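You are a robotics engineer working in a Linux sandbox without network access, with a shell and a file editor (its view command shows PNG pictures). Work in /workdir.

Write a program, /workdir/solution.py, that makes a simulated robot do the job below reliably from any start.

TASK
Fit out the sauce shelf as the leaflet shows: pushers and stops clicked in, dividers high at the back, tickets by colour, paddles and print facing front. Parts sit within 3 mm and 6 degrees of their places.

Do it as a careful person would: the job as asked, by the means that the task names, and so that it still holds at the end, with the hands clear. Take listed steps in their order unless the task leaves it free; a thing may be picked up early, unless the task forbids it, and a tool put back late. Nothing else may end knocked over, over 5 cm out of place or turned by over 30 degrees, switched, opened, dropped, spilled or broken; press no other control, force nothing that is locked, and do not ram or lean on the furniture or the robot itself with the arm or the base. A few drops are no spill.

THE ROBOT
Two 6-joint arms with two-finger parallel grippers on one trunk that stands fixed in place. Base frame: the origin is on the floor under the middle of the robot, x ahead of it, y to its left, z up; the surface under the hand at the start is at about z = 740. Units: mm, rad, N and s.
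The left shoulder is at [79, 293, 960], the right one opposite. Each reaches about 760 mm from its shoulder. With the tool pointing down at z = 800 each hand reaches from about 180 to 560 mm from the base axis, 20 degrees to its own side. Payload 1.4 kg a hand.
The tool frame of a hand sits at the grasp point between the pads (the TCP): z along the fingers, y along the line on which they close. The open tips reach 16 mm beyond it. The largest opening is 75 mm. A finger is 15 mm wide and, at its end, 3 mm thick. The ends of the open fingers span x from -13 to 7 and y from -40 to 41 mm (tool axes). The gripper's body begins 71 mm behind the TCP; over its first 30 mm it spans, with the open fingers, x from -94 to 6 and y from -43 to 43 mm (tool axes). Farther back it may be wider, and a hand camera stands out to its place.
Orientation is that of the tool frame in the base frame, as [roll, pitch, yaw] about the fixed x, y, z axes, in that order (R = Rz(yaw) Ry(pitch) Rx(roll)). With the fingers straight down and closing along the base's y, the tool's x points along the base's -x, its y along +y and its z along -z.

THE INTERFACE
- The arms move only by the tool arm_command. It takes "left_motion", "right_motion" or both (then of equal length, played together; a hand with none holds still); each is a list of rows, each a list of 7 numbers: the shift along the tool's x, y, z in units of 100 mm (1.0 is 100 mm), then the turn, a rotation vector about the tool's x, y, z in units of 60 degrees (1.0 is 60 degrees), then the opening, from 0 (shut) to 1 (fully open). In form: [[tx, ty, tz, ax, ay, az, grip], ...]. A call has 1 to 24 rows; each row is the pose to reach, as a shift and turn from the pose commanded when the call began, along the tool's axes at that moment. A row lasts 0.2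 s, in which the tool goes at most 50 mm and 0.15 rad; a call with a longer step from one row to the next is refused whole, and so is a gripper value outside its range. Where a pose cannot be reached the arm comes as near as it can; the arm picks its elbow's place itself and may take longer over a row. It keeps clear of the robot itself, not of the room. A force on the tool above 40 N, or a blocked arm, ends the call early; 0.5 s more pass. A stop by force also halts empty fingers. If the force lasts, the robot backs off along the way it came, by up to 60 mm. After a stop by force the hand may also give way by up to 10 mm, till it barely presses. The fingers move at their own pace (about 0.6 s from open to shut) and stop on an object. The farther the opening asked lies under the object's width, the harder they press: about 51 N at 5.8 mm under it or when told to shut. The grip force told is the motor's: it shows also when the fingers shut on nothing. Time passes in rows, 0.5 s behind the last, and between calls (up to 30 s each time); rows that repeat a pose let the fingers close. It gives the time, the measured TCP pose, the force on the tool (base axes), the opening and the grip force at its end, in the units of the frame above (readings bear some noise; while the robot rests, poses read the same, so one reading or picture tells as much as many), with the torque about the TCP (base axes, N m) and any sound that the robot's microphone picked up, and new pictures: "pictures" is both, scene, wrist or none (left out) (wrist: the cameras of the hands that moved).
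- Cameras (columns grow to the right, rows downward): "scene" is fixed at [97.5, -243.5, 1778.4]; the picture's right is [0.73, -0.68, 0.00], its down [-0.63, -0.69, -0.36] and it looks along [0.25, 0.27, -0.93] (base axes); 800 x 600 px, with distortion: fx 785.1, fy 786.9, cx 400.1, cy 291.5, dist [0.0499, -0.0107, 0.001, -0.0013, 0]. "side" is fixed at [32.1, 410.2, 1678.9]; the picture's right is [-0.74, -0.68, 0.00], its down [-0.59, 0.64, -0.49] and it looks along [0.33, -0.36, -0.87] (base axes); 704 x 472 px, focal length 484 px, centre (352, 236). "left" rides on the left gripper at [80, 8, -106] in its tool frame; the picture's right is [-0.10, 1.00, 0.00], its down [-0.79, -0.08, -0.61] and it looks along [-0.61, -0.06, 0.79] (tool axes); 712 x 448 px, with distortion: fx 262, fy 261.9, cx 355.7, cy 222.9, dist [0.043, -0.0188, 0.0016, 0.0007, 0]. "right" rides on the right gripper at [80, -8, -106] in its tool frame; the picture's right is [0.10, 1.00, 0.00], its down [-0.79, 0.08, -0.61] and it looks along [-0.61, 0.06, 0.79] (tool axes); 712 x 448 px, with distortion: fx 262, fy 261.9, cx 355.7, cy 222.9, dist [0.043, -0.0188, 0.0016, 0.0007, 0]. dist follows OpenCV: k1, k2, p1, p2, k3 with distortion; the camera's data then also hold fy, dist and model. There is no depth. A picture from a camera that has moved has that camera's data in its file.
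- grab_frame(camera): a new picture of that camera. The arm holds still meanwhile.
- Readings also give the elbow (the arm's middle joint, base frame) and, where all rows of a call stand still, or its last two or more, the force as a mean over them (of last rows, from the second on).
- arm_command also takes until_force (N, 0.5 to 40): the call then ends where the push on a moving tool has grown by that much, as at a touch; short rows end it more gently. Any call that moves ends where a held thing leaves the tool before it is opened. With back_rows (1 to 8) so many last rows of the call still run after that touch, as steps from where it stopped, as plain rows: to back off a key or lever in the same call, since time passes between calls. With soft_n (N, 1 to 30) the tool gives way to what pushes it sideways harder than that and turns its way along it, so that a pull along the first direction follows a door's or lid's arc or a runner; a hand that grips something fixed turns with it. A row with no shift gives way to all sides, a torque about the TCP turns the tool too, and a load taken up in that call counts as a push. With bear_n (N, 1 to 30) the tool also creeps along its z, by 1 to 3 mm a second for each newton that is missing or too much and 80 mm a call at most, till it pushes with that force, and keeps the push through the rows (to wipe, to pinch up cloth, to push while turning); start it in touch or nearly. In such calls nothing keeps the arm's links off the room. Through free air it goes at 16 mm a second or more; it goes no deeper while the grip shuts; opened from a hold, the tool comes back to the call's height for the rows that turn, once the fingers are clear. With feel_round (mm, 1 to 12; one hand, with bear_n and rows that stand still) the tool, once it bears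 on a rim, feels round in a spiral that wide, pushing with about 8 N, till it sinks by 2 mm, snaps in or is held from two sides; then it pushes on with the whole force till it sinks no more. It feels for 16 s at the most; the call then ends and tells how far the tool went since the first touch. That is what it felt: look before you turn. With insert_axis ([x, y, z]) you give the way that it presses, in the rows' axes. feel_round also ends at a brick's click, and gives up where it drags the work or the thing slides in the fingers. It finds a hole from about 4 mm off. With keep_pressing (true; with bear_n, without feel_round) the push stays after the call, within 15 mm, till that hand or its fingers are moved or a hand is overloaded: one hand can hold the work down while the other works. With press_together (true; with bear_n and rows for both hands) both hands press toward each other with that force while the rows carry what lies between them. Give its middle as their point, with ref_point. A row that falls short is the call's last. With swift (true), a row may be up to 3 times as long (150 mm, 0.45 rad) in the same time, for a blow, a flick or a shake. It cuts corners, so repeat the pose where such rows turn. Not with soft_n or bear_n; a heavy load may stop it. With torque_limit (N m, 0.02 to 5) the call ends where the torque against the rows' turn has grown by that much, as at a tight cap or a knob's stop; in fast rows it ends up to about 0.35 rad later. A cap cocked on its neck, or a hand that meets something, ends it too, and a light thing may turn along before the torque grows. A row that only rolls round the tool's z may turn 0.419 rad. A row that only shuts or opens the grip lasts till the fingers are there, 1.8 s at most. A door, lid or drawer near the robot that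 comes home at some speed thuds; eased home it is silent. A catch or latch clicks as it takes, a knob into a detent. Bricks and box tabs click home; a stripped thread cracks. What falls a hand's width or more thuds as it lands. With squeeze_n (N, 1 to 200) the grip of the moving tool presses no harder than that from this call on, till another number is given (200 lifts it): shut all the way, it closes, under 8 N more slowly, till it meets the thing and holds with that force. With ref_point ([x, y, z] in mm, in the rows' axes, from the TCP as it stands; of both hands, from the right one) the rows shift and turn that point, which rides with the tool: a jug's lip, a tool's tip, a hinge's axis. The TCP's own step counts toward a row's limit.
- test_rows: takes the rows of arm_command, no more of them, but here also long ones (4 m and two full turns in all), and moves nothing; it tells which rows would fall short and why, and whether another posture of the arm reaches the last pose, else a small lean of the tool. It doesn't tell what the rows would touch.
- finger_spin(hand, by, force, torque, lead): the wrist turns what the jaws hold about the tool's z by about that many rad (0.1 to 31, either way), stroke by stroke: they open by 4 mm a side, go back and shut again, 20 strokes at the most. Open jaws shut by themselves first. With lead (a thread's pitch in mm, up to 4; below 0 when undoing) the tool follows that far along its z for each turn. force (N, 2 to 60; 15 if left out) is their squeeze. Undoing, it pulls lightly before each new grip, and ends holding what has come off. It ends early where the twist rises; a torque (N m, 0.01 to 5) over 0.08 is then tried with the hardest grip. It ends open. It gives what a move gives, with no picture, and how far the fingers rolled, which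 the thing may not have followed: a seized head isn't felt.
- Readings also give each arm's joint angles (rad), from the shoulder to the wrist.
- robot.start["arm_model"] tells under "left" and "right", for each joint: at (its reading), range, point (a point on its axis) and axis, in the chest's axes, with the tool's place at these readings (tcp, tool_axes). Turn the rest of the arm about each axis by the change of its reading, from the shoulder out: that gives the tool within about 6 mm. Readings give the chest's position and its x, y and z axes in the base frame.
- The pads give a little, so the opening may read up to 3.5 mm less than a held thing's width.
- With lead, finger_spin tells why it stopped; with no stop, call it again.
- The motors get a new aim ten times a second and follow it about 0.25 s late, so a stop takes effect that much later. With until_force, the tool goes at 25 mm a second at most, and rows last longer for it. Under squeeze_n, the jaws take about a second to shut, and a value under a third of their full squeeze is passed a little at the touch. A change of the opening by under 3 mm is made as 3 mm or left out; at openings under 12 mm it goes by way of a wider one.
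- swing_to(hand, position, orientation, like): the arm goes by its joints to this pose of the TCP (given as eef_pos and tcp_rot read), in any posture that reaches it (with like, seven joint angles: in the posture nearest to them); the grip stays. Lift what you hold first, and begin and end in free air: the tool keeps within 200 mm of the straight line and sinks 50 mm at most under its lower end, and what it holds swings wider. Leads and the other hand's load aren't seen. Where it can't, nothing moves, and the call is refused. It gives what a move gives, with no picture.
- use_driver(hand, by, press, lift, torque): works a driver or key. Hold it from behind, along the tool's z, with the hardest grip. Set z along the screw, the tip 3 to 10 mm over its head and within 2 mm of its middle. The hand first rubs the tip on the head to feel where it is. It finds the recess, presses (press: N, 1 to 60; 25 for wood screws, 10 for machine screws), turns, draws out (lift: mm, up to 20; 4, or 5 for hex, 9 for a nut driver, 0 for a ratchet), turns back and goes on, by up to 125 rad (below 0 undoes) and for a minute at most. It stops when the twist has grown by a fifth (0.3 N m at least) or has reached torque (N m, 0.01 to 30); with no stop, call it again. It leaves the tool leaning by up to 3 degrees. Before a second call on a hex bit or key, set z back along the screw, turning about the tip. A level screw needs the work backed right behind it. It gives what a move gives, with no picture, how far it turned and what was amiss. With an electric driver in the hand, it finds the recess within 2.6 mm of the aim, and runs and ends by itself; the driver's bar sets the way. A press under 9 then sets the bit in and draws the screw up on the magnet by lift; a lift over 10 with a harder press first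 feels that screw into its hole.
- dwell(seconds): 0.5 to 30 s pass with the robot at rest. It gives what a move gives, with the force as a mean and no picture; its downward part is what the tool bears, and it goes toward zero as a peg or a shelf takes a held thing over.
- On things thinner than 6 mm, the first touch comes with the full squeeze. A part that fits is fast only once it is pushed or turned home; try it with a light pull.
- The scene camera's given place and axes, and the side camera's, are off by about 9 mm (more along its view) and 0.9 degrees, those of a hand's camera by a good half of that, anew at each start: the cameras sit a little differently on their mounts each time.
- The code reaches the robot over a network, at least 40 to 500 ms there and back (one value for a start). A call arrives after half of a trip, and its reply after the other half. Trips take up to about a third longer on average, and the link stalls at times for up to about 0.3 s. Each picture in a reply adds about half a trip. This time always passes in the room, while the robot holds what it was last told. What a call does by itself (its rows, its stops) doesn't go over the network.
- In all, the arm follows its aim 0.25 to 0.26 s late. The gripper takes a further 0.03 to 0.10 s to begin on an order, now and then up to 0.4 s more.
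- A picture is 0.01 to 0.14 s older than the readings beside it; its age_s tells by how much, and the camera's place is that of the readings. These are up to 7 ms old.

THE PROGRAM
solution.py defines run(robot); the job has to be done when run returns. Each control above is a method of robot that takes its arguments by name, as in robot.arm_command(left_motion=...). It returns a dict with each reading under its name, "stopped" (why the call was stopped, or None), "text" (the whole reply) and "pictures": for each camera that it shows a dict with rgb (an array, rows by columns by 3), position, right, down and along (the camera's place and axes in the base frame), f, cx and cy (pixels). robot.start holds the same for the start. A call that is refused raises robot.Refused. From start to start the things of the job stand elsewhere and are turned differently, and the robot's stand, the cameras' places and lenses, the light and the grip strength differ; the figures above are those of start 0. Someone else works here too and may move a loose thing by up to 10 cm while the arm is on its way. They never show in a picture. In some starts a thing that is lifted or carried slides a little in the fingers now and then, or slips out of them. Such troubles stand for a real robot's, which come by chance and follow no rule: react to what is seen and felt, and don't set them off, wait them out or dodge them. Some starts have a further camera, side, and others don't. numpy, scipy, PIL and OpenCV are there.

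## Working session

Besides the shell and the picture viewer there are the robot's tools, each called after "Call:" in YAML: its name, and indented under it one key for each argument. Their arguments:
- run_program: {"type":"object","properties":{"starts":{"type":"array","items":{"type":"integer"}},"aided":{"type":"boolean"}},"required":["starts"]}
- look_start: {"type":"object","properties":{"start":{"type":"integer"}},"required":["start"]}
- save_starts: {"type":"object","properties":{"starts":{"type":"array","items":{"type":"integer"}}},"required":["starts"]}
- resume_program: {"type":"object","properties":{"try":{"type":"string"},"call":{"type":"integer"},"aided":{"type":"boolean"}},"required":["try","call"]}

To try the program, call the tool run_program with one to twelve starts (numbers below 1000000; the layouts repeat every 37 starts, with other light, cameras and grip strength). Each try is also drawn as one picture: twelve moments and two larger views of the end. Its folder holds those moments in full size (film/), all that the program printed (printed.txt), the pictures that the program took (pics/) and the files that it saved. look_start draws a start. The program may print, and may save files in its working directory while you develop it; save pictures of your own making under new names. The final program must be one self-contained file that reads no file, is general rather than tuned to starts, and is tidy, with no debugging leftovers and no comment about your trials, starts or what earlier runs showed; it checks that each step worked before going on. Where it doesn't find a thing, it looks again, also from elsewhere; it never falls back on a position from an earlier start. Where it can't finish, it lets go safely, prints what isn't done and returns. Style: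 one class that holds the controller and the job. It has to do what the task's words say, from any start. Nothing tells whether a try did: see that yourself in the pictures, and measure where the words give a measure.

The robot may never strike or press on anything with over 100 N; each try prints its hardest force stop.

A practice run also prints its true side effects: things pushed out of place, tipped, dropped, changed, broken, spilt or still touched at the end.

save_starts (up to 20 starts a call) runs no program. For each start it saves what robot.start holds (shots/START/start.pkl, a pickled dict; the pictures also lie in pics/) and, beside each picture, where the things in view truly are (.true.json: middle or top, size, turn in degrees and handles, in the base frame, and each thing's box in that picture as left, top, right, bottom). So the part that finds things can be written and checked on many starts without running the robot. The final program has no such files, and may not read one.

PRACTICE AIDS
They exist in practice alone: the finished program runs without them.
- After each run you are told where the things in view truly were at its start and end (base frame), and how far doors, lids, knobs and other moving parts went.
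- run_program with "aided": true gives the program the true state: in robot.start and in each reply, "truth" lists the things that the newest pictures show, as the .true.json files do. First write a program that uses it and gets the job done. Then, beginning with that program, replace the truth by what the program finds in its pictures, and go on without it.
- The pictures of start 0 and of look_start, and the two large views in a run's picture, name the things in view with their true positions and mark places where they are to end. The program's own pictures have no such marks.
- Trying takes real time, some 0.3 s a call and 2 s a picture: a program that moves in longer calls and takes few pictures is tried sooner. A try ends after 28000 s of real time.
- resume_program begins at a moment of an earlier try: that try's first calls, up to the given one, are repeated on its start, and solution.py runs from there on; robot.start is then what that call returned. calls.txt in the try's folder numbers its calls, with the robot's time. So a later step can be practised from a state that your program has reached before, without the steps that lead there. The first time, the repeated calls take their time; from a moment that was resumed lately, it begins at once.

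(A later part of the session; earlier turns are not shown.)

```bash
cd /workdir && cat src/c_filter.py src/d_vision.py
```

```text
class ShelfFitter:
    """The controller and the job."""

    def __init__(self, robot):
        self.robot, self.reading = robot, robot.start
        self.cov = np.zeros((0, 0))
        self.frames, self.fitted, self.snaps, self.drawn = [], [], 0, 0.
        self.table, self.move = np.zeros((1, 3)), None
        self.random = np.random.default_rng(0)
        self.left, self.right = self.arms = [self.new_arm("left", 1), self.new_arm("right", -1)]
        self.cameras = {name: self.new_frame(name, T=self.camera_pose(picture), cov=spread(10, 10, 15, 1, 1, 1))
                        for name, picture in robot.start["pictures"].items() if name in ("scene", "side")}
        self.shelf = self.new_frame("shelf", shelf_shape())
        self.small_rack = self.new_frame("rack", rack_shape(156.8, 184.8))
        self.long_rack = self.new_frame("rack", rack_shape(230.4, 210.4))
        self.pushers = [self.new_frame("pusher", pusher_shape()) for _ in LANES]
        self.stops = [self.new_part("stop", plate_shape(60, 52, "clear"), self.small_rack, pose(x, 48))
                      for x in (-60, 0, 60)]
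        self.tickets = [self.new_part("ticket", plate_shape(56, 36, colour), self.small_rack, pose(x, -48))
                        for x, colour in ((0, "red"), (60, "green"), (-60, "yellow"))]
        self.dividers = [self.new_part("divider", divider_shape(), self.long_rack, pose(0, y, 1))
                         for y in (-84, -42, 0, 42)]
        self.header = self.new_part("header", header_shape(), self.long_rack, pose(0, 88, yaw=90))
        self.holders = [self.shelf, self.small_rack, self.long_rack]
        self.parts = [*self.pushers, *self.stops, *self.dividers, *self.tickets, self.header]

    # ------------------------------------------------------------ the filter

    def new_states(self, cov):
        first = len(self.cov)
        self.cov = np.pad(self.cov, (0, len(cov)))
        self.cov[first:, first:] = cov
        return slice(first, len(self.cov))

    def new_frame(self, name, form=None, parent=None, T=None, cov=np.zeros((6, 6))):
        """Something with an uncertain pose T in its parent's frame; T is None until it has been found."""
        self.frames.append(Record(states=self.new_states(cov), name=name, shape=form, whole=None, parent=parent, T=T,
                                  arm=None, doubted=False, shunned=[]))
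        return self.frames[-1]

    def new_part(self, name, form, rack, T):
        return self.new_frame(name, form, rack, T, spread(.4, .4, .2, 1, 1, .5))

    def new_arm(self, side, sense):
        """An arm's joints are each off by an offset, a flex under load, some play and a rest that drifts."""
        arm = Record(side=side, sense=sense, load=None, aim_known=True, calibrated=False,
                     gap=FULL_GAP,
                     chain=arm_chain(self.reading["arm_model"][side], self.reading["chest position"]),
                     errors=np.zeros((4, 6)), bias=np.zeros(6), drift=np.array([1.2, 1.2, 1.2, 2.5, 2.5, 3]) / 1000)
        arm.errors[1:3] = np.array([[1, 1, 1, 12, 12, 12], [2, .5, .5, 1, 2, 2]]) / 1000
        deviations = np.r_[20, 20, 20, 60, 60, 60, .5, .5, .5, 6, 6, 6, 1, 1, 1, 2, 2, 2, arm.drift * 1000] / 1000
        arm.states = self.new_states(np.diag(deviations ** 2))
        arm.q = arm.aim = joint_angles(arm.chain, self.read_pose(arm))
        arm.base = self.new_frame("base", T=pose(*arm.chain.origin), cov=spread(4, 4, 6, .6, .6, .1))
        arm.hand = self.new_frame("hand", hand_shape(arm.gap, sense), arm.base, np.eye(4))
        arm.hand.arm = arm
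        mount = inv(self.read_pose(arm)) @ self.camera_pose(self.reading["pictures"][side])
        arm.camera = self.new_frame(side, None, arm.hand, mount, spread(4, 4, 6, .5, .5, .5))
        arm.housing = box(*mount[:3, 3:] + [(-18, 22), (-22, 22), (-25, 15)], "black")
        return arm

    def read_pose(self, arm):
        roll, pitch, yaw = np.degrees(self.reading[arm.side + "_tcp_rot"])
        return pose(*self.reading[arm.side + "_eef_pos"], yaw, pitch, roll)

    @staticmethod
    def camera_pose(picture):
        T = pose(*picture["position"])
        T[:3, :3] = Rotation.from_matrix(np.transpose([picture[k] for k in ("right", "down", "along")])).as_matrix()
        return T

    @staticmethod
    def causes(arm, q, lead):
        """What each of a joint's four errors is multiplied by, at q with the aim ahead of it by lead."""
        torque = forward(arm.chain, q)[2] - STIFFNESS * lead
        return np.array([np.ones(6), torque, np.clip(torque / STIFFNESS / FRICTION, -1, 1), np.ones(6)])

    def linearise(self, frame):
        """A frame's pose in the room, and the step that an error of each state would give it."""
        if frame is None:
            return np.eye(4), np.zeros((6, len(self.cov)))
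        T, slope = self.linearise(frame.parent)
        if frame.arm:
            arm = frame.arm
            causes = self.causes(arm, arm.q, arm.aim - arm.bias - arm.q)
            tool, twists, _ = forward(arm.chain, arm.q + (causes * arm.errors).sum(0))
            T = T @ pose(*-arm.chain.origin)
            slope[:, arm.states] = np.tile(adjoint(T) @ twists, 4) * causes.ravel()
            T = T @ tool
        T = T @ frame.T
        slope[:, frame.states] = adjoint(T)
        return T, slope

    def relation(self, frame, other):
        """A frame's pose in another's, and its slope by the states, as steps in the frame itself."""
        (T, slope), (U, other_slope) = self.linearise(frame), self.linearise(other)
        return inv(U) @ T, adjoint(inv(T)) @ (slope - other_slope)

    def where(self, frame, other=None):
        if other is None and not frame.arm:
            return self.where(frame.parent) @ frame.T if frame.parent else frame.T
        return self.relation(frame, other)[0]

    def correct(self, slope, weight, pull, noise):
        """Takes in a measured step, given by its information matrix and vector and by further noise."""
        gain = self.cov @ slope.T @ inv(np.eye(6) + weight @ (slope @ self.cov @ slope.T + noise))
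        change = gain @ pull
        self.cov -= gain @ weight @ slope @ self.cov
        self.cov = (self.cov + self.cov.T) / 2
        for arm in self.arms:
            arm.errors += change[arm.states].reshape(4, 6)
        for frame in self.frames:
            if frame.T is not None:
                frame.T = frame.T @ step_pose(change[frame.states])

    def loosen(self, frame, cov):
        self.cov[frame.states, frame.states] += cov

    def put(self, frame, parent, T, cov=np.zeros((6, 6))):
        """Forgets what was known of a frame and sets it anew."""
        frame.parent, frame.T = parent, T
        self.cov[frame.states] = self.cov[:, frame.states] = 0
        self.loosen(frame, cov)

    def hand_to(self, frame, parent, cov):
        """From now on the frame rides on another parent."""
        frame.T, slope = self.relation(frame, parent)
        frame.parent = parent
        change = np.eye(len(self.cov))
        change[frame.states] = slope
        self.cov = change @ self.cov @ change.T
        self.loosen(frame, cov)

    def take_reading(self, reading):
        self.reading = reading
        self.snaps += "snap" in str(reading.get("heard"))
        for arm in self.arms:
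            q = joint_angles(arm.chain, self.read_pose(arm))
            keep = np.exp(-np.abs(q - arm.q) / .3 - norm(q - arm.q) / 1.5 - .01)
            rest = np.arange(arm.states.stop - 6, arm.states.stop)
            self.cov[rest] *= keep[:, None]
            self.cov[:, rest] *= keep
            self.cov[rest, rest] += (1 - keep ** 2) * arm.drift ** 2
            arm.errors[3] *= keep
            arm.q = q

    def known(self, frame):
        return frame is None or frame.T is not None and self.known(frame.parent)

    def things(self):
        return [frame for frame in self.frames if frame.shape and not frame.arm and self.known(frame)]

    # ------------------------------------------------------------ seeing

    def snap(self, camera):
        """A new picture, taken once the arms have come to rest."""
        self.take_reading(self.robot.dwell(seconds=.5))
        reading = self.robot.grab_frame(camera=camera.name)
        for arm in self.arms:
            arm.hand.shape = hand_shape(self.reading[arm.side + "_finger_gap"], arm.sense)
        return self.view_of(camera, reading["pictures"][camera.name])

    def view_of(self, camera, picture):
        return Record(camera=camera, T=self.where(camera),
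                      hands=[(arm.hand.shape, self.where(arm.hand, camera)) for arm in self.arms],
                      image=cv2.GaussianBlur(picture["rgb"].astype(np.float32), (0, 0), .6),
                      focal=(picture["f"], picture.get("fy", picture["f"])), centre=(picture["cx"], picture["cy"]),
                      dist=picture.get("dist", np.zeros(5)))

    def scenery(self, view, thing):
        """All other things, in the camera's frame."""
        return [hand for hand in view.hands if not thing.arm] + [
            (other.shape, inv(view.T) @ self.where(other)) for other in self.things()
            if other is not thing and not (thing.whole and other in self.fitted)]

    def outline(self, view, form, T, scenery):
        """The points of a shape's outline that the camera should see, and the change of colour at each."""
        eye = inv(T)[:3, 3]
        rays, pixels = unit(form.points - eye), project(view, carry(T, form.points))
        on = np.flatnonzero((np.einsum("nfi,ni->nf", form.faces, rays).prod(1) < 0) & in_frame(view, pixels))
        on = on[np.unique(np.c_[form.line[on], pixels[on] // 1.5], axis=0, return_index=True)[1]]
        faces, radius = form.faces[on], form.radius[on]
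        outward = unit(np.cross(form.along[on], rays[on]))
        outward *= np.sign((outward * faces.sum(1)).sum(1, keepdims=True))
        points = form.points[on] + radius * (outward - faces.sum(1) / (1 + faces.prod(1).sum(1, keepdims=True)))
        pixel = norm(points - eye, axis=1, keepdims=True) / view.focal[0]
        depth, _ = cast([(form, T, -.15)] + [(*other, 1.5) for other in scenery], np.zeros(3),
                        carry(T, form.points[on]))
        beside = carry(T, form.points[on] + 2 * pixel * outward)
        beyond, behind = cast([(form, T, 0)] + [(*other, 0) for other in scenery], np.zeros(3), beside)
        beside = beside @ view.T[:3, :3].T
        ground = view.T[:3, 3] + beside * (view.T[2, 3] - TABLE_Z) / np.maximum(-beside[:, 2:], 1e-3)
        unknown = np.isinf(beyond) & (self.off_table(ground) > 55)
        behind[unknown] = COLOURS["room"]
        own = np.array([body.colour for body in form.solids])[form.owner[on]]
        faint = norm(own - behind, axis=1) < 45
        contrast = unit(np.where(faint[:, None], 1, own - behind))
        seen = (depth >= 1) & (~faint | (own == COLOURS["clear"]).all(1))
        return Record(points=points[seen], along=form.along[on][seen], outward=outward[seen],
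                      faces=faces[seen], owner=form.owner[on][seen],  # DEV
                      line=form.line[on][seen], contrast=contrast[seen], faint=faint[seen],
                      say=np.where(faint | unknown, .35, 1)[seen])

    def off_table(self, points):
        """How far points lie outside the part of the table on which the things stood at first."""
        return (points[:, :2] @ self.table[:, :2].T + self.table[:, 2]).max(1)

    def guesses(self, view, rim, T, cov, blur):
        """A few steps, within cov, that bring the outline near to edges of the picture."""
        some = self.random.permutation(len(rim.points))[:160]
        points, normals = rim.points[some], trace(view, rim, T)[1][some]
        pixels = project(view, carry(T, points))
        slope = np.array([project(view, carry(T @ step_pose(1e-4 * e), points)) - pixels for e in np.eye(6)]) / 1e-4
        root, kept, scale = np.linalg.cholesky(cov), np.zeros((1, 6)), 1.2
        for _ in range(4):
            width = np.clip(blur * scale / 4, 1, 6)
            image = cv2.GaussianBlur(view.image, (0, 0), width * .7)
            draws = np.vstack([kept, kept[self.random.integers(len(kept), size=1200)]
                               + scale * self.random.normal(size=(1200, 6))])
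            moved = pixels + np.tensordot(draws @ root.T, slope, 1)
            fall = ((sample(image, moved - width * normals) - sample(image, moved + width * normals))
                    * rim.contrast[some]).sum(2)
            score = np.tanh(np.where(rim.faint[some], np.abs(fall), fall) / 30).mean(1) - .003 * (draws ** 2).sum(1)
            kept, scale = draws[np.argsort(-score)[:25]], scale * .45
        return kept[[0, 4, 12]] @ root.T

    def refine(self, view, form, T, cov, scenery, step, reaches):
        """Fits the outline to the edges by least squares, starting from the pose T moved by step."""
        fit = Record(step=step, share=0., count=0)
        for turn, reach in enumerate(reaches):
            if turn % 2 == 0:
                fit.rim = self.outline(view, form, T @ step_pose(fit.step), scenery)
            if len(fit.rim.points) < 15:
                return Record(step=step, share=0., count=0)
            pixels, normals, rate = trace(view, fit.rim, T @ step_pose(fit.step))
            offset, strength = seek_edges(view, fit.rim, pixels, normals, reach)
            wanted, miss = offset + rate @ fit.step, offset
            for width in (reach, reach / 2, reach / 3, reach / 3):
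                trust = np.clip(strength / 8 - .2, 0, 1) / (1 + (miss / width) ** 2) ** 2
                shared = .2 ** 2 + (.12 * norm(rate[:, :3], axis=1)) ** 2       # the error common to an edge
                weights = trust / (.4 ** 2 + np.bincount(fit.rim.line, trust)[fit.rim.line] * shared / 2)
                fit.weight, fit.pull = rate.T * weights @ rate, rate.T * weights @ wanted
                fit.step = np.linalg.solve(inv(cov) + fit.weight, fit.pull)
                miss = wanted - rate @ fit.step
            fit.good = (np.abs(miss) < np.maximum(1.1, .4 * norm(rate[:, :3], axis=1))) & (strength > 3)
            fit.share, fit.count = np.average(fit.good, weights=fit.rim.say), len(miss)
        return fit

    def best_fit(self, view, thing, noise=spread(.1, .1, .1, .06, .06, .06)):
        """Fits a thing near where it is expected; None if too little of it is in view."""
        T, slope = self.relation(thing, view.camera)
        form, cov, scenery = thing.whole or thing.shape, slope @ self.cov @ slope.T + noise, self.scenery(view, thing)
        rim = self.outline(view, form, T, scenery)
        if len(rim.points) < 25:
            return None
        rate = trace(view, rim, T)[2]
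        blur = np.sqrt(np.median(((rate @ cov) * rate).sum(1)))
        steps = self.guesses(view, rim, T, cov, blur) if blur > 2 else [np.zeros(6)]
        fits = [self.refine(view, form, T, cov, scenery, step, (6, 4, 3, 2.5)) for step in steps]
        for fit in fits:
            fit.slope, fit.noise = slope, noise
            fit.share *= min(2 * fit.count / len(rim.points), 1) * (fit.step @ inv(cov) @ fit.step < 60)
        self.note("fit", view, thing, T, cov, max(fits, key=lambda fit: fit.share), blur)  # DEV
        return max(fits, key=lambda fit: fit.share)

    def accept(self, view, fit, least=.7):
        """Takes a fit into the filter if the picture bears out that share of its outline."""
        if fit is None or fit.share < least:
            return False
        self.correct(fit.slope, fit.weight, fit.pull, fit.noise)
        view.T = self.where(view.camera)
        view.hands = [(arm.hand.shape, self.where(arm.hand, view.camera)) for arm in self.arms]
        return True

    def observe(self, view, thing, least=.7):
        return self.accept(view, self.best_fit(view, thing), least)

    def matches(self, view, placed, stances, centre, reach, grain, count=1):
        """Where on the table, within reach of centre, the picture looks like the shapes: (score, pose) pairs."""
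        eye, foot = view.T[:3, 3], pose(*centre, TABLE_Z)
        corners = np.vstack([carry(foot @ stance @ T, form.corners) for stance in stances for form, T in placed])
        level = corners[:, 2].mean()
        shadows = eye + (corners - eye) * (level - eye[2]) / (corners[:, 2:] - eye[2])
        half, shifts = int(np.abs(shadows[:, :2] - centre).max() / grain) + 6, int(reach / grain)

        def grid(n):
            xy = np.moveaxis(np.mgrid[-n:n + 1, -n:n + 1], 0, 2) * grain + centre
            return np.dstack([xy, np.full(xy.shape[:2], level)])

        rays = carry(inv(view.T), grid(half + shifts))
        pixels = project(view, rays)
        seen = in_frame(view, pixels)
        seen[seen] = cast([(*hand, 4) for hand in view.hands], np.zeros(3), rays[seen])[0] > 1
        if not seen.any():
            return []
        ground = np.log(sample(view.image, pixels) + 25)
        ground[~seen] = np.median(ground[seen], axis=0)
        found = []
        for stance in stances:
            depth, colour = cast([(form, foot @ stance @ T, 0) for form, T in placed], eye,
                                 grid(half).reshape(-1, 3) - eye)
            mask = cv2.dilate(np.isfinite(depth).reshape(2 * half + 1, -1).astype(np.float32), np.ones((9, 9)))
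            model = cv2.GaussianBlur(np.log(colour + 25).reshape(*mask.shape, 3).astype(np.float32), (0, 0), .8)
            score = likeness(ground, model, mask)
            for _ in range(count):
                row, column = np.unravel_index(score.argmax(), score.shape)
                found.append((score[row, column], pose((row - shifts) * grain, (column - shifts) * grain) @ foot @ stance))
                cv2.circle(score, (int(column), int(row)), int(40 / grain), -1, -1)
        return found

    def search(self, views, thing, centre, reach):
        """Seeks a thing of unknown pose on the table, within reach of centre; all the views have to agree."""
        self.put(thing, None, None)
        placed = [(thing.shape, np.eye(4))] + [(part.shape, part.T) for part in self.parts if part.parent is thing]
        if thing.name in ("shelf", "rack"):
            grain, rough = 3, [pose(yaw=yaw) for yaw in (-14, 0, 14)]
            fine = [pose(yaw=yaw) for yaw in range(-20, 21, 5)]
        else:
            grain, rough, fine = 2, stances(thing.shape, 120), stances(thing.shape, 15)

        def ranked(*how):
            return sorted((match for view in views for match in self.matches(view, placed, *how)), key=lambda m: -m[0])

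        def free(T):
            return all(distance(other.shape.solids, carry(inv(self.where(other)) @ T, [thing.shape.middle])) > 12
                       for other in self.things())

        best = 0, None
        spots = [(score, T) for score, T in ranked(rough, np.array(centre), reach, 4, 6) if free(T)]
        for _, guess in distinct(spots, thing, 35, 4)[:5]:
            for score, T in distinct(ranked(fine, carry(guess, thing.shape.middle)[:2], 24, grain), thing, 35, .35):
                share = self.agreement(views, thing, T) if score > .4 and free(T) else 0
                self.note("try", thing, T, score, share)  # DEV
                if share > .7 and share + score / 2 > best[0]:
                    best = share + score / 2, T
            if best[0] > 1.15:
                break
        if best[0]:
            self.put(thing, None, best[1], on_table(best[1], 5, 7))
        return bool(best[0])

    def agreement(self, views, thing, T):
        """The share of a thing's outline that the views show, if it stands at about T."""
        cov = on_table(T, 4, 6) + spread(2, 2, 2, .5, .5, .5)
        fits = [self.refine(view, thing.shape, inv(view.T) @ T, cov, self.scenery(view, thing), np.zeros(6),
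                            (8, 5, 3, 2.5)) for view in views]
        shares = [fit.share for fit in fits if fit.count > 60]
        return np.mean(shares) if len(shares) >= min(2, len(views)) else 0.

    def measure(self, view, thing):
        """Observes a thing that may have slid a little: True if it is there, False if not, None if it is hidden."""
        held = thing.parent is not None and thing.parent.arm is not None
        if held:
            self.loosen(thing, in_hand(thing.T, .5, 1))
        fit, cov = self.best_fit(view, thing), self.cov.copy()
        if fit and fit.share < .75:
            self.loosen(thing, in_hand(thing.T, 4, 10) if held else on_table(thing.T, 6, 5))
            if self.accept(view, self.best_fit(view, thing, spread(1, 1, 1, .3, .3, .3)), max(.7, fit.share + .15)):
                self.note("SLID", self.label(thing))  # DEV
                return True
            self.cov = cov
        return fit and self.accept(view, fit, .5)

    def look(self, arm, *things):
        """Takes a picture from the hand, gets its bearings from what stands around, and measures the things."""
        view = self.snap(arm.camera)
        for holder in sorted(filter(self.known, self.holders), key=lambda holder: norm((holder.T - view.T)[:3, 3])):
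            if holder not in things:
                self.observe(view, holder)
        view.missing = [thing for thing in things if self.measure(view, thing) is False]
        return view
```

```bash
cd /workdir && cat src/e_motion.py src/f_plan.py
```

```text
    # ------------------------------------------------------------ moving

    def play(self, arm, aims):
        """Runs the arm through joint aims, a row each."""
        poses, last = [forward(arm.chain, arm.aim)[0]], arm.aim
        for aim in aims:
            step = inv(poses[-1]) @ forward(arm.chain, aim)[0]
            rows = int(max(norm(step[:3, 3]) / 42, norm(pose_step(step)[3:]) / .135)) + 1
            poses += [forward(arm.chain, q)[0] for q in np.linspace(last, aim, rows + 1)[1:]]
            last = aim
        arm.aim = last
        for first in range(0, len(poses) - 1, 24):
            steps = [inv(poses[first]) @ T for T in poses[first + 1:first + 25]]
            rows = [[*T[:3, 3] / 100, *pose_step(T)[3:] / np.radians(60), arm.gap / FULL_GAP] for T in steps]
            self.take_reading(self.robot.arm_command(**{arm.side + "_motion": np.array(rows).tolist()}))
            if self.reading["stopped"] or "out of reach" in self.reading["text"]:
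                self.note("stopped", [l for l in self.reading["text"].split("\n") if not l.startswith(("left_", "right_", "chest"))], aims[-1])  # DEV
                arm.aim, arm.aim_known = arm.q + arm.bias, False
                raise RuntimeError(f"the {arm.side} arm stopped short ({self.reading['stopped'] or 'out of reach'})")

    def regain_aim(self, arm):
        """Rows count from the last aim, which a stop leaves unknown; an absolute order sets it again."""
        place, turn, angles = (self.reading[arm.side + key] for key in ("_eef_pos", "_tcp_rot", "_joint angles"))
        aim = arm.q
        self.take_reading(self.robot.swing_to(hand=arm.side, position=place, orientation=turn, like=angles))
        arm.aim, arm.bias, arm.aim_known = aim, np.zeros(6), True

    def angles_for(self, arm, T):
        """The joint readings at which the hand truly has the pose T."""
        q = joint_angles(arm.chain, pose(*arm.chain.origin) @ inv(arm.base.T) @ T)
        q = q - (self.causes(arm, q, 0) * arm.errors).sum(0)
        return np.clip(q, arm.chain.low + .06, arm.chain.high - .06)

    def follow(self, arm, path):
        """Moves through joint angles, aiming beyond them by what friction holds back, and learns how much that is."""
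        heading = np.tanh(np.diff([arm.q, *path], axis=0) / .0007)
        self.play(arm, path + arm.bias + TRAIL * heading)
        if norm((forward(arm.chain, path[-1])[0] - self.read_pose(arm))[:3, 3]) > 15:
            raise RuntimeError(f"something is in the {arm.side} hand's way")
        miss = np.clip(path[-1] - arm.q, -.015, .015) * np.abs(heading[-1])
        arm.bias = np.clip(arm.bias + .45 * miss, -.04, .04)

    def glide(self, arm, T, pace=25.):
        """Moves the hand along a straight line, by about pace mm a row."""
        start = self.where(arm.hand)
        turn, shift = pose_step(inv(start) @ T)[3:], T[:3, 3] - start[:3, 3]
        rows = int(max(norm(shift), 220 * norm(turn)) / pace) + 1
        self.follow(arm, np.array([
            self.angles_for(arm, pose(*shift * share) @ start @ step_pose(np.r_[0, 0, 0, turn * share]))
            for share in np.linspace(0, 1, rows + 1)[1:]]))

    def settle(self, arm, T, tolerance, pace, points=((0, 0, 0),)):
        """Glides to T and corrects until the points of the hand are within tolerance of their places."""
        for _ in range(4):
            self.glide(arm, T, pace)
            miss = carry(T - self.where(arm.hand), points)
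            self.note("settle", miss[0], (self.angles_for(arm, T) - arm.q) * 1000, arm.bias * 1000)  # DEV
            if norm(miss * (1, 1, .5), axis=1).max() < tolerance:
                break

    def raised(self, arm, T, height):
        """T, moved clear of the robot and by height over the table, and tipped forward if it is out of reach."""
        corners = [arm.hand.shape.corners, arm.housing.corners]
        if arm.load:
            corners.append(carry(arm.load.T, arm.load.shape.corners))
        pivot = pose(*(T @ arm.load.T if arm.load else T)[:3, 3])
        for pitch in range(0, 46, 3):
            U = pivot @ pose(pitch=-pitch) @ inv(pivot) @ T
            points = carry(U, np.vstack(corners))
            U = pose(max(0, -ahead_of_robot(points)), 0, max(0, TABLE_Z + height - points[:, 2].min())) @ U
            if norm((self.hand_at(arm, self.angles_for(arm, pose(4, 0, 4) @ U)) - pose(4, 0, 4) @ U)[:3, 3]) < 1:
                break
        return U

    def travel(self, arm, T):
        """Goes up, across above everything, and down to T."""
        here = self.where(arm.hand)
        way = np.linspace(here[:2, 3], T[:2, 3], 8)
        corners = np.vstack([[*way[0], TABLE_Z + 58]] + [carry(self.where(thing), thing.shape.corners)
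                                                         for thing in self.things() if thing is not arm.load])
        height = corners[norm(corners[:, None, :2] - way, axis=2).min(1) < 200, 2].max() - TABLE_Z + 24
        start, end = self.raised(arm, here, height), self.raised(arm, T, height)
        if start[2, 3] > here[2, 3] + 5:
            self.glide(arm, start)
        goal = self.angles_for(arm, end)
        path = np.linspace(arm.q, goal, int(np.abs(goal - arm.q).max() / .08) + 2)[1:-1]
        self.follow(arm, np.array([*(self.angles_for(arm, self.raised(arm, self.hand_at(arm, q), height))
                                     for q in path), goal]))
        if end[2, 3] > T[2, 3] + 1:
            self.glide(arm, T)

    def hand_at(self, arm, q):
        """The hand's true pose at the joint readings q."""
        return arm.base.T @ pose(*-arm.chain.origin) @ forward(arm.chain, q + (self.causes(arm, q, 0) * arm.errors).sum(0))[0]

    def open_to(self, arm, gap):
        arm.gap = float(np.clip(gap, 0, FULL_GAP))
        self.play(arm, [arm.aim] * 2)

    def park(self, arm):
        spot = tool_pose(245, arm.sense * 500, TABLE_Z + 220, yaw=arm.sense * 30)
        if norm((self.where(arm.hand) - spot)[:3, 3]) > 60:
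            self.travel(arm, spot)

    def engage(self, arm):
        """Gives an arm the room to work."""
        self.park(self.left if arm is self.right else self.right)

    def lean(self, arm, q, forces, points):
        """The aim at which the arm, held at q, pushes with forces at points of the room."""
        wrench = np.c_[np.atleast_2d(forces), np.cross(np.atleast_2d(points), forces)].sum(0)
        return q + arm.bias + forward(arm.chain, q)[1].T @ wrench / 1000 / STIFFNESS

    # ------------------------------------------------------------ planning

    def posture_costs(self, arm, hands):
        """How awkward each hand pose is; infinite where the arm cannot take it, or not lift from it."""
        shift = pose(*arm.chain.origin) @ inv(arm.base.T)
        q = np.stack([joint_angles(arm.chain, shift @ pose(z=z) @ hands) for z in (0, 35)]) - arm.errors[0]
        margin = np.minimum(q - arm.chain.low - (0, 0, .12, 0, 0, 0), arm.chain.high - q).min((0, -1))
        pitch = np.degrees(np.arctan2(-hands[..., 2, 0], -hands[..., 2, 2]))
        usable = (margin > .1) & (-50 < pitch) & (pitch < 70) & (np.abs(hands[..., 2, 1]) < .3)
        return np.where(usable, ((pitch - 15) / 35) ** 2 + .15 / np.maximum(margin, .1), np.inf)

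    def clearance(self, arm, part, place, grasp, play):
        """The room round the hand when it holds a part at a place or opens by play; its body's counts half."""
        hand, room = place @ grasp.T, np.inf
        shut, opened = hand_shape(grasp.width, arm.sense), hand_shape(grasp.width + play, arm.sense)
        if separation([*opened.solids, arm.housing], part.shape, inv(grasp.T)) < 3:
            return 0.
        others = [(thing.shape, inv(hand) @ self.where(thing)) for thing in self.things()
                  if thing is not part and norm((self.where(thing) - hand)[:2, 3]) < 360]
        for solids, share in (([*opened.untraced, *shut.untraced, arm.housing], .5), (opened.traced + shut.traced, 1)):
            corners = carry(hand, np.vstack([body.corners for body in solids]))
            room = min(room, ahead_of_robot(corners), share * (corners[:, 2].min() - TABLE_Z))
            for other in others:
                if room > 0:
                    room = min(room, share * separation(solids, *other))
        return room

    def rests(self, part):
        """Places where a part can be put down on its way: (holder, pose on it) pairs."""
        if part.name == "divider":
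            places = [(self.shelf, pose(0, y, 11)) for y in DIVIDER_ROWS]
        elif part.name == "ticket":
            places = [(self.shelf, pose(-106, y, 10)) for y in LANES.values()]
        elif part.name == "pusher":
            spots = [(self.shelf, pose(-22, y, 14)) for y in LANES.values()]
            for x, y in itertools.product(range(200, 620, 45), range(-560, 560, 45)):
                on = np.array([[x, y, TABLE_Z + 8]])
                if self.off_table(on)[0] < -15 and all(
                        distance(thing.shape.solids, carry(inv(self.where(thing)), on)) > 50
                        for thing in self.things() if thing is not part):
                    spots.append((None, pose(x, y, TABLE_Z)))
            ways = [T for T in stances(part.shape, 30) if max(T[2, 0], T[2, 2]) > .99]
            return [(holder, spot @ way) for holder, spot in spots for way in ways]
        else:
            places = []
        return [(holder, T) for holder, T in places
                if all(norm((self.where(holder) @ T - self.where(thing))[:3, 3]) > 15 for thing in self.things())]

    def plan(self, part, goal):
        """The first move of the best way to bring a part to its goal on the shelf, with regrasps if need be."""
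        places = [(None, self.where(part)), (self.shelf, goal), *self.rests(part)]
        poses = np.array([self.where(holder) @ T if holder else T for holder, T in places])
        holds = list(itertools.product(self.arms, KINDS[part.name].grasps))
        hands = poses[:, None] @ np.array([grasp.T for grasp in KINDS[part.name].grasps])
        costs = np.hstack([self.posture_costs(arm, hands) for arm in self.arms]) + [grasp.cost for _, grasp in holds]
        for arm, shunned in part.shunned:
            costs += [3 * (other is arm and norm(pose_step(inv(shunned.T) @ grasp.T) * [1, 1, 1, 60, 60, 60]) < 20)
                      for other, grasp in holds]
        detour = 4 + norm(poses[:, :2, 3] - poses[0, :2, 3], axis=1) / 400
        checked = set()
        while len(checked) < 1500:
            total, layers, best = np.r_[0, np.full(len(places) - 1, np.inf)], [], (np.inf, 0)
            for moves in range(1, 5):
                taken = total[:, None] + costs
                put = taken.min(0) + costs
                layers.append((taken.argmin(0), put.argmin(1)))
                total = put.min(1) + detour
                best = min(best, (total[1], moves))
                total[:2] = np.inf
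            (cost, moves), place, steps = best, 1, []
            if cost == np.inf:
                break
            for sources, means in layers[moves - 1::-1]:
                steps += [(place, means[place]), (sources[means[place]], means[place])]
                place = steps[-1][0]
            if checked.issuperset(steps):
                place, hold = steps[-2]
                return Record(cost=cost, part=part, arm=holds[hold][0], grasp=holds[hold][1], holder=places[place][0],
                              T=places[place][1], final=moves == 1)
            for place, hold in set(steps) - checked:
                arm, grasp = holds[hold]
                room = self.clearance(arm, part, poses[place], grasp, RELEASE_PLAY if place == 1 else GRASP_PLAY)
                costs[place, hold] += (6 / min(room, 6)) ** 2 - 1 if room > 2 else np.inf
                checked.add((place, hold))
        return None
```

```bash
cd /workdir && cat src/g_handle.py src/h_job.py
```

```text
    # ------------------------------------------------------------ handling

    def holds(self, arm):
        return abs(self.reading[arm.side + "_finger_gap"] - arm.grasp.width + 1) < 2.8

    def require(self, arm, *things):
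        """Measures things from the hand; one that isn't there is marked to be sought."""
        for thing in self.look(arm, *things).missing:
            if thing is not arm.load:
                thing.doubted = True
                raise RuntimeError(f"the {thing.name} isn't where it was")
        if arm.load and not self.holds(arm):
            raise RuntimeError(f"the {arm.load.name} has left the hand")

    def take_over(self, arm, part):
        """The part now rides in the hand, whose pads have centred and squared it."""
        arm.load = part
        self.hand_to(part, arm.hand, seen_from(inv(arm.grasp.T), spread(.7, 3, .7, 4, 1, 4)))
        weight = inv(seen_from(inv(arm.grasp.T), spread(99, .15, 99, .25, 99, .25)))
        self.correct(self.relation(part, arm.hand)[1], weight, weight @ pose_step(inv(arm.grasp.T @ part.T)), 0)

    def pick(self, arm, part, grasp):
        """Takes a part and lifts it clear."""
        self.engage(arm)
        arm.gap, arm.grasp = min(grasp.width + GRASP_PLAY, FULL_GAP), grasp
        self.travel(arm, self.raised(arm, pose(z=45) @ self.where(part) @ grasp.T, 72))
        self.require(arm, part)
        self.glide(arm, pose(z=28) @ self.where(part) @ grasp.T, 10)
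        self.settle(arm, self.where(part) @ grasp.T, 1.5, 8)
        self.look(arm, part)
        self.note("grasp", part.name, pose_step(grasp.T @ self.where(part, arm.hand)) * [1, 1, 1, 57, 57, 57])  # DEV
        if norm((self.where(part) @ grasp.T - self.where(arm.hand))[:3, 3]) > 2:
            self.settle(arm, self.where(part) @ grasp.T, 1.5, 8)
        self.open_to(arm, 0)
        if not self.holds(arm):
            part.shunned.append((arm, grasp))
            self.note("gap", self.reading[arm.side + "_finger_gap"])  # DEV
            raise RuntimeError(f"the hand missed the {part.name}")
        self.take_over(arm, part)
        self.glide(arm, pose(z=22) @ self.where(arm.hand), 6)
        self.glide(arm, self.raised(arm, pose(z=30) @ self.where(arm.hand), 0))
        self.require(arm, part)
        self.note("held", part.name, pose_step(grasp.T @ part.T) * [1, 1, 1, 57, 57, 57], self.reading[arm.side + "_finger_gap"])  # DEV

    def relax(self, arm):
        self.play(arm, np.linspace(arm.aim, arm.q + arm.bias, 4)[1:])

    def let_go(self, arm, holder, T, cov):
        """Opens the hand on a part that rests at T on its holder, and draws it up."""
        self.relax(arm)
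        self.open_to(arm, arm.grasp.width + RELEASE_PLAY)
        self.put(arm.load, holder, T, cov)
        arm.load = None
        self.glide(arm, pose(z=40) @ self.where(arm.hand), 10)

    def feet(self, arm, holder, T):
        """Where the feet of the held part belong, and by how much they are off."""
        feet = KINDS[arm.load.name].feet
        wanted = carry(self.where(holder) @ T, feet)
        return wanted, carry(self.where(arm.load), feet) - wanted

    def over(self, arm, holder, T, height):
        """The hand pose that has the held part by height over its place."""
        return pose(z=height) @ (self.where(holder) @ T if holder else T) @ inv(arm.load.T)

    def wiggle(self, arm, holder, T, down, push, size):
        """Pushes each foot down and sideways while the sideways push circles once."""
        wanted, miss = self.feet(arm, holder, T)
        q = self.angles_for(arm, self.over(arm, holder, T, miss[:, 2].mean()))
        angles = self.random.uniform(0, 2 * np.pi, 2) + np.pi / 2 * np.outer(range(4), (1, self.random.choice((-1, 1))))
        circles = size * np.dstack([np.cos(angles), np.sin(angles)])
        share = .5 + np.clip((miss[:, 2] - miss[:, 2].mean()) / 3, -.5, .5)
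        self.play(arm, [self.lean(arm, q, np.c_[push + circle, -down * share], wanted) for circle in [*circles, 0]])
        miss = self.feet(arm, holder, T)[1]
        self.note("wiggle", down, miss.ravel(), push.ravel(), self.reading[arm.side + "_contact_force"], self.reading.get("heard"))  # DEV
        return miss

    def seat(self, arm, holder, T):
        """Feels the held part into its place, pushes it home and lets go."""
        part, kind = arm.load, KINDS[arm.load.name]
        snaps = self.snaps
        self.travel(arm, self.over(arm, holder, T, kind.depth + 14))
        for _ in range(6):
            self.require(arm, holder, part)
            self.settle(arm, self.over(arm, holder, T, kind.depth + 3), 1.5, 6, carry(part.T, kind.feet))
            self.glide(arm, self.over(arm, holder, T, kind.depth - 2.5), 3)
            push, miss = np.zeros((2, 2)), self.feet(arm, holder, T)[1]
            self.note("above", miss.ravel())  # DEV
            for _ in range(7):
                inside = miss[:, 2].max() < kind.depth - 3
                miss = self.wiggle(arm, holder, T, 7 if inside else 4, push, kind.wiggle)
                push = np.clip(push - .1 * np.clip(miss[:, :2], -2, 2), -1, 1)
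                if miss[:, 2].max() < 4:
                    break
            self.loosen(holder, on_table(holder.T, .7, .2))
            if miss[:, 2].max() < 4:
                for force in (14, 22, 30, 36) if kind.clicks else (8,):
                    if self.snaps == snaps:
                        self.wiggle(arm, holder, T, force, 0 * push, kind.wiggle)
                if not kind.clicks or self.snaps > snaps:
                    return self.let_go(arm, holder, T, spread(.5, .5, 1.5, 1.5, 1.5, 1))
            self.relax(arm)
            self.glide(arm, self.over(arm, holder, T, kind.depth + 8), 6)
        raise RuntimeError(f"the {part.name} doesn't go in")

    def set_down(self, arm, holder, T):
        """Stands the held part on a level surface and lets go."""
        part = arm.load
        self.travel(arm, self.over(arm, holder, T, 18))
        self.require(arm, part)
        self.settle(arm, self.over(arm, holder, T, 3), 2, 6)
        self.play(arm, [self.lean(arm, self.angles_for(arm, self.over(arm, holder, T, -1)), (0, 0, -force),
                                  carry(self.where(part), part.shape.middle)) for force in (2, 3, 4)])
        self.let_go(arm, holder, T, on_table(T, 2.5, 3))

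    def back_off(self, arm):
        """After a mishap: lets go of what isn't properly held, and rises into free air."""
        if arm.load and not self.holds(arm):
            self.put(arm.load, None, self.where(arm.load))
            arm.load.doubted, arm.load = True, None
        arm.bias = np.zeros(6)
        self.relax(arm)
        if not arm.load:
            self.open_to(arm, max(arm.gap, self.reading[arm.side + "_finger_gap"] + 5))
        self.glide(arm, pose(z=10) @ self.raised(arm, self.where(arm.hand), 90), 10)
        if not arm.aim_known:
            self.regain_aim(arm)

    # ------------------------------------------------------------ finding things

    def views_round(self, centre):
        """Pictures of a spot from three sides, taken with the nearer hand."""
        arm = self.left if centre[1] > 0 else self.right
        self.engage(arm)
        arm.gap, views, way = 0., [], centre - arm.chain.origin[:2]
        spot = pose(*arm.chain.origin[:2], yaw=np.degrees(np.arctan2(way[1], way[0]))) @ pose(np.clip(norm(way), 250, 420))
        for yaw in (-60, 0, 60):
            self.travel(arm, self.raised(arm, spot @ pose(yaw=yaw) @ tool_pose(-20, 0, TABLE_Z, pitch=16), 130))
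            views.append(self.look(arm))
        return views

    def sight(self, thing):
        """Seeks a thing with the fixed cameras."""
        for arm in self.arms:
            self.park(arm)
        for camera in self.cameras.values():
            view = self.snap(camera)
            if self.search([view], thing, (470, 0), 500):
                self.observe(view, thing, .55)
                self.loosen(thing, on_table(thing.T, 4, 1))
                return True
        return False

    def spots_for(self, thing):
        """Where to look for a thing: where it was last, where the fixed cameras see it, then all over the table."""
        if self.known(thing):
            yield carry(self.where(thing), thing.shape.middle)[:2]
        if self.sight(thing):
            spot, thing.T = carry(thing.T, thing.shape.middle)[:2], None
            yield spot
        yield from np.array([(280., -280.), (480., -280.), (360., 0.), (280., 280.), (480., 280.)])

    def find(self, thing):
        """Finds a thing that hasn't been seen yet, or wasn't where it had been."""
        thing.doubted = False
        if thing in self.holders and self.sight(thing):
            return
        for spot in self.spots_for(thing):
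            views = self.views_round(spot)
            if self.known(thing) and self.agreement(views, thing, self.where(thing)) > .65:
                self.loosen(thing, spread(2, 2, 1, 1, 1, 2))
                return
            thing.T = None
            for other in self.holders + self.parts:
                if other.T is None and self.search(views, other, spot, 260):
                    self.observe(views[-1], other, .55)
            if self.known(thing):
                return
        raise RuntimeError(f"a {thing.name} is nowhere to be seen")

    def calibrate(self, arm):
        """Shows the hand's camera its fingers and the shelf in several postures."""
        self.engage(arm)
        x, y = self.shelf.T[:2, 3]
        for number, (back, aside, up, yaw, pitch, gap) in enumerate((
                (70, 60, 170, 0, 10, 75), (20, 110, 130, 65, 15, 35), (130, 40, 110, -15, 0, 8), (40, 60, 120, 5, 32, 55))):
            arm.gap = gap
            self.travel(arm, tool_pose(x - back, y + arm.sense * aside, TABLE_Z + up, -arm.sense * yaw, pitch))
            view = self.snap(arm.camera)
            self.observe(view, arm.hand, .55)
            if number == 0:
                self.accept(view, self.best_fit(view, self.shelf, spread(3, 3, 3, 1, 1, 1)), .55)
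            for thing in self.holders:
                self.observe(view, thing)
        arm.calibrated = True

    def take_stock(self):
        """Makes sure that the arms are calibrated and that the place of everything is known."""
        for thing in self.holders:
            if thing.doubted or thing.T is None:
                self.find(thing)
        for arm in self.arms:
            if not arm.calibrated:
                self.calibrate(arm)
        for thing in self.parts:
            if thing.doubted or thing.T is None:
                self.find(thing)
        if not self.table.any():
            corners = np.vstack([carry(self.where(thing), thing.shape.corners) for thing in self.things()])
            self.table = ConvexHull(corners[:, :2]).equations

    # ------------------------------------------------------------ the job

    def slide_shelf(self, shift):
        """With spread fingertips, draws the shelf nearer by its front rail or pushes it back by its front."""
        way, track, force = np.sign(shift), self.shelf.T, 4.
        touch = tool_pose(-132, 0, 19, pitch=45) if way > 0 else tool_pose(-66, 0, 28.5, pitch=20)
        arm = self.left if track[1, 3] > 0 else self.right
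        self.engage(arm)
        arm.gap = FULL_GAP
        self.travel(arm, track @ pose(-12 * way, 0, 30) @ touch)
        self.require(arm, self.shelf)
        track, done, trim = self.shelf.T, 0., np.zeros(2)
        self.settle(arm, track @ pose(-8 * way) @ touch, 1.5, 8)
        self.glide(arm, track @ touch, 4)
        for _ in range(24):
            if (shift - done) * way < 4:
                break
            step = np.clip(shift - done, -12, 12)
            hands = [pose(done + ahead, *trim) @ track @ touch for ahead in np.linspace(0, step, 4)]
            self.play(arm, [self.lean(arm, self.angles_for(arm, T), (way * force, 0, 0), T[:3, 3]) for T in hands])
            self.shelf.T = pose((self.where(arm.hand, self.shelf) - touch)[0, 3]) @ self.shelf.T
            self.loosen(self.shelf, on_table(self.shelf.T, 3, 1))
            self.require(arm, self.shelf)
            went = (self.shelf.T - track)[0, 3] - done
            done, self.drawn = done + went, self.drawn - went
            trim = np.clip(trim - .6 * (self.where(arm.hand) - track @ touch)[1:3, 3], -12, 12)
            force = np.clip(force + .12 * way * (step - went), 1, 14)
            self.note("slide", float(done), float(force), pose_step(inv(track) @ self.shelf.T) * [1, 1, 1, 57, 57, 57], (self.where(arm.hand, self.shelf) - touch)[:3, 3])  # DEV
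        self.relax(arm)
        self.glide(arm, self.shelf.T @ pose(-12 * way, 0, 4) @ touch, 6)

    def draw_shelf(self):
        """Brings the back of the shelf within reach, once nothing stands in the way."""
        shift = max(SHELF_REACH - self.shelf.T[0, 3], self.drawn - LONGEST_DRAW)
        if shift < -10 and all(
                distance(self.shelf.shape.solids, carry(inv(pose(shift) @ self.shelf.T) @ thing.T, thing.shape.corners)) > 6
                for thing in self.things() if thing.parent is None and thing is not self.shelf):
            self.slide_shelf(shift)

    def sits(self, part, goal):
        """Whether a part is seen within half the tolerance of its place."""
        miss = pose_step(inv(goal) @ self.where(part, self.shelf))
        self.note("sits", self.label(part), miss * [1, 1, 1, 57, 57, 57])  # DEV
        return max(norm(miss[:2]), miss[2]) < 2.2 and norm(miss[3:]) < np.radians(5)

    def advance(self, parts, goal):
        """Makes the next move toward having one of the parts at the goal."""
        if not any(arm.load for arm in self.arms):
            self.draw_shelf()
            moves = [move for move in (self.plan(part, goal) for part in parts if part not in self.fitted) if move]
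            if not moves:
                raise RuntimeError(f"no hand can bring a {parts[0].name} to its place")
            self.move = move = min(moves, key=lambda move: move.cost)
            self.note("move", self.label(move.part), move.arm.side, "cost", float(move.cost), move.grasp.T[:3, 3], move.grasp.T[:3, 2], "to", move.T[:3, 3], move.T[:3, 0], move.final)  # DEV
            self.pick(move.arm, move.part, move.grasp)
        move = self.move
        if move.part.name == "pusher" and not move.final:
            self.set_down(move.arm, move.holder, move.T)
        else:
            self.seat(move.arm, move.holder, move.T)
            self.require(move.arm, self.shelf, move.part)
        if move.final and self.sits(move.part, goal):
            self.fitted.append(move.part)
            self.shelf.whole = joined(self.shelf.whole or self.shelf.shape, move.part.shape, goal)

    def steps(self):
        """The leaflet's steps as (parts that will do, place); each kind begins at the far side from its supply."""
        lanes = sorted(LANES.values(), reverse=True)
        return ([(self.pushers, pose(48, y, 14)) for y in lanes] + [(self.stops, pose(-79, y, 10)) for y in lanes]
                + [(self.dividers, pose(0, y, 11)) for y in DIVIDER_ROWS]
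                + [([ticket], pose(-106, y, 10)) for ticket, y in zip(self.tickets, lanes)]
                + [([self.header], HEADER_PLACE)])

    def work(self):
        steps, mishaps, shaken = self.steps(), 0, False
        while (len(self.fitted) < len(steps) or self.drawn > 25) and mishaps < MOST_MISHAPS:
            try:
                if shaken:
                    for arm in self.arms:
                        self.back_off(arm)
                    shaken = False
                self.note("mark", len(self.fitted))  # DEV
                self.take_stock()
                if len(self.fitted) < len(steps):
                    self.advance(*steps[len(self.fitted)])
                else:
                    self.slide_shelf(self.drawn - 8)
            except (RuntimeError, self.robot.Refused) as mishap:
                print("Trying again:", mishap)
                self.note("MISHAP", str(mishap))  # DEV
                mishaps, shaken = mishaps + 1, True
        for arm in self.arms:
            try:
                if shaken:
                    self.back_off(arm)
                self.park(arm)
            except (RuntimeError, self.robot.Refused) as mishap:
                print("Not parked:", mishap)
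        if len(self.fitted) < len(steps):
            print("Not fitted:", ", ".join(parts[0].name for parts, _ in steps[len(self.fitted):]))


def run(robot):
    ShelfFitter(robot).work()
```

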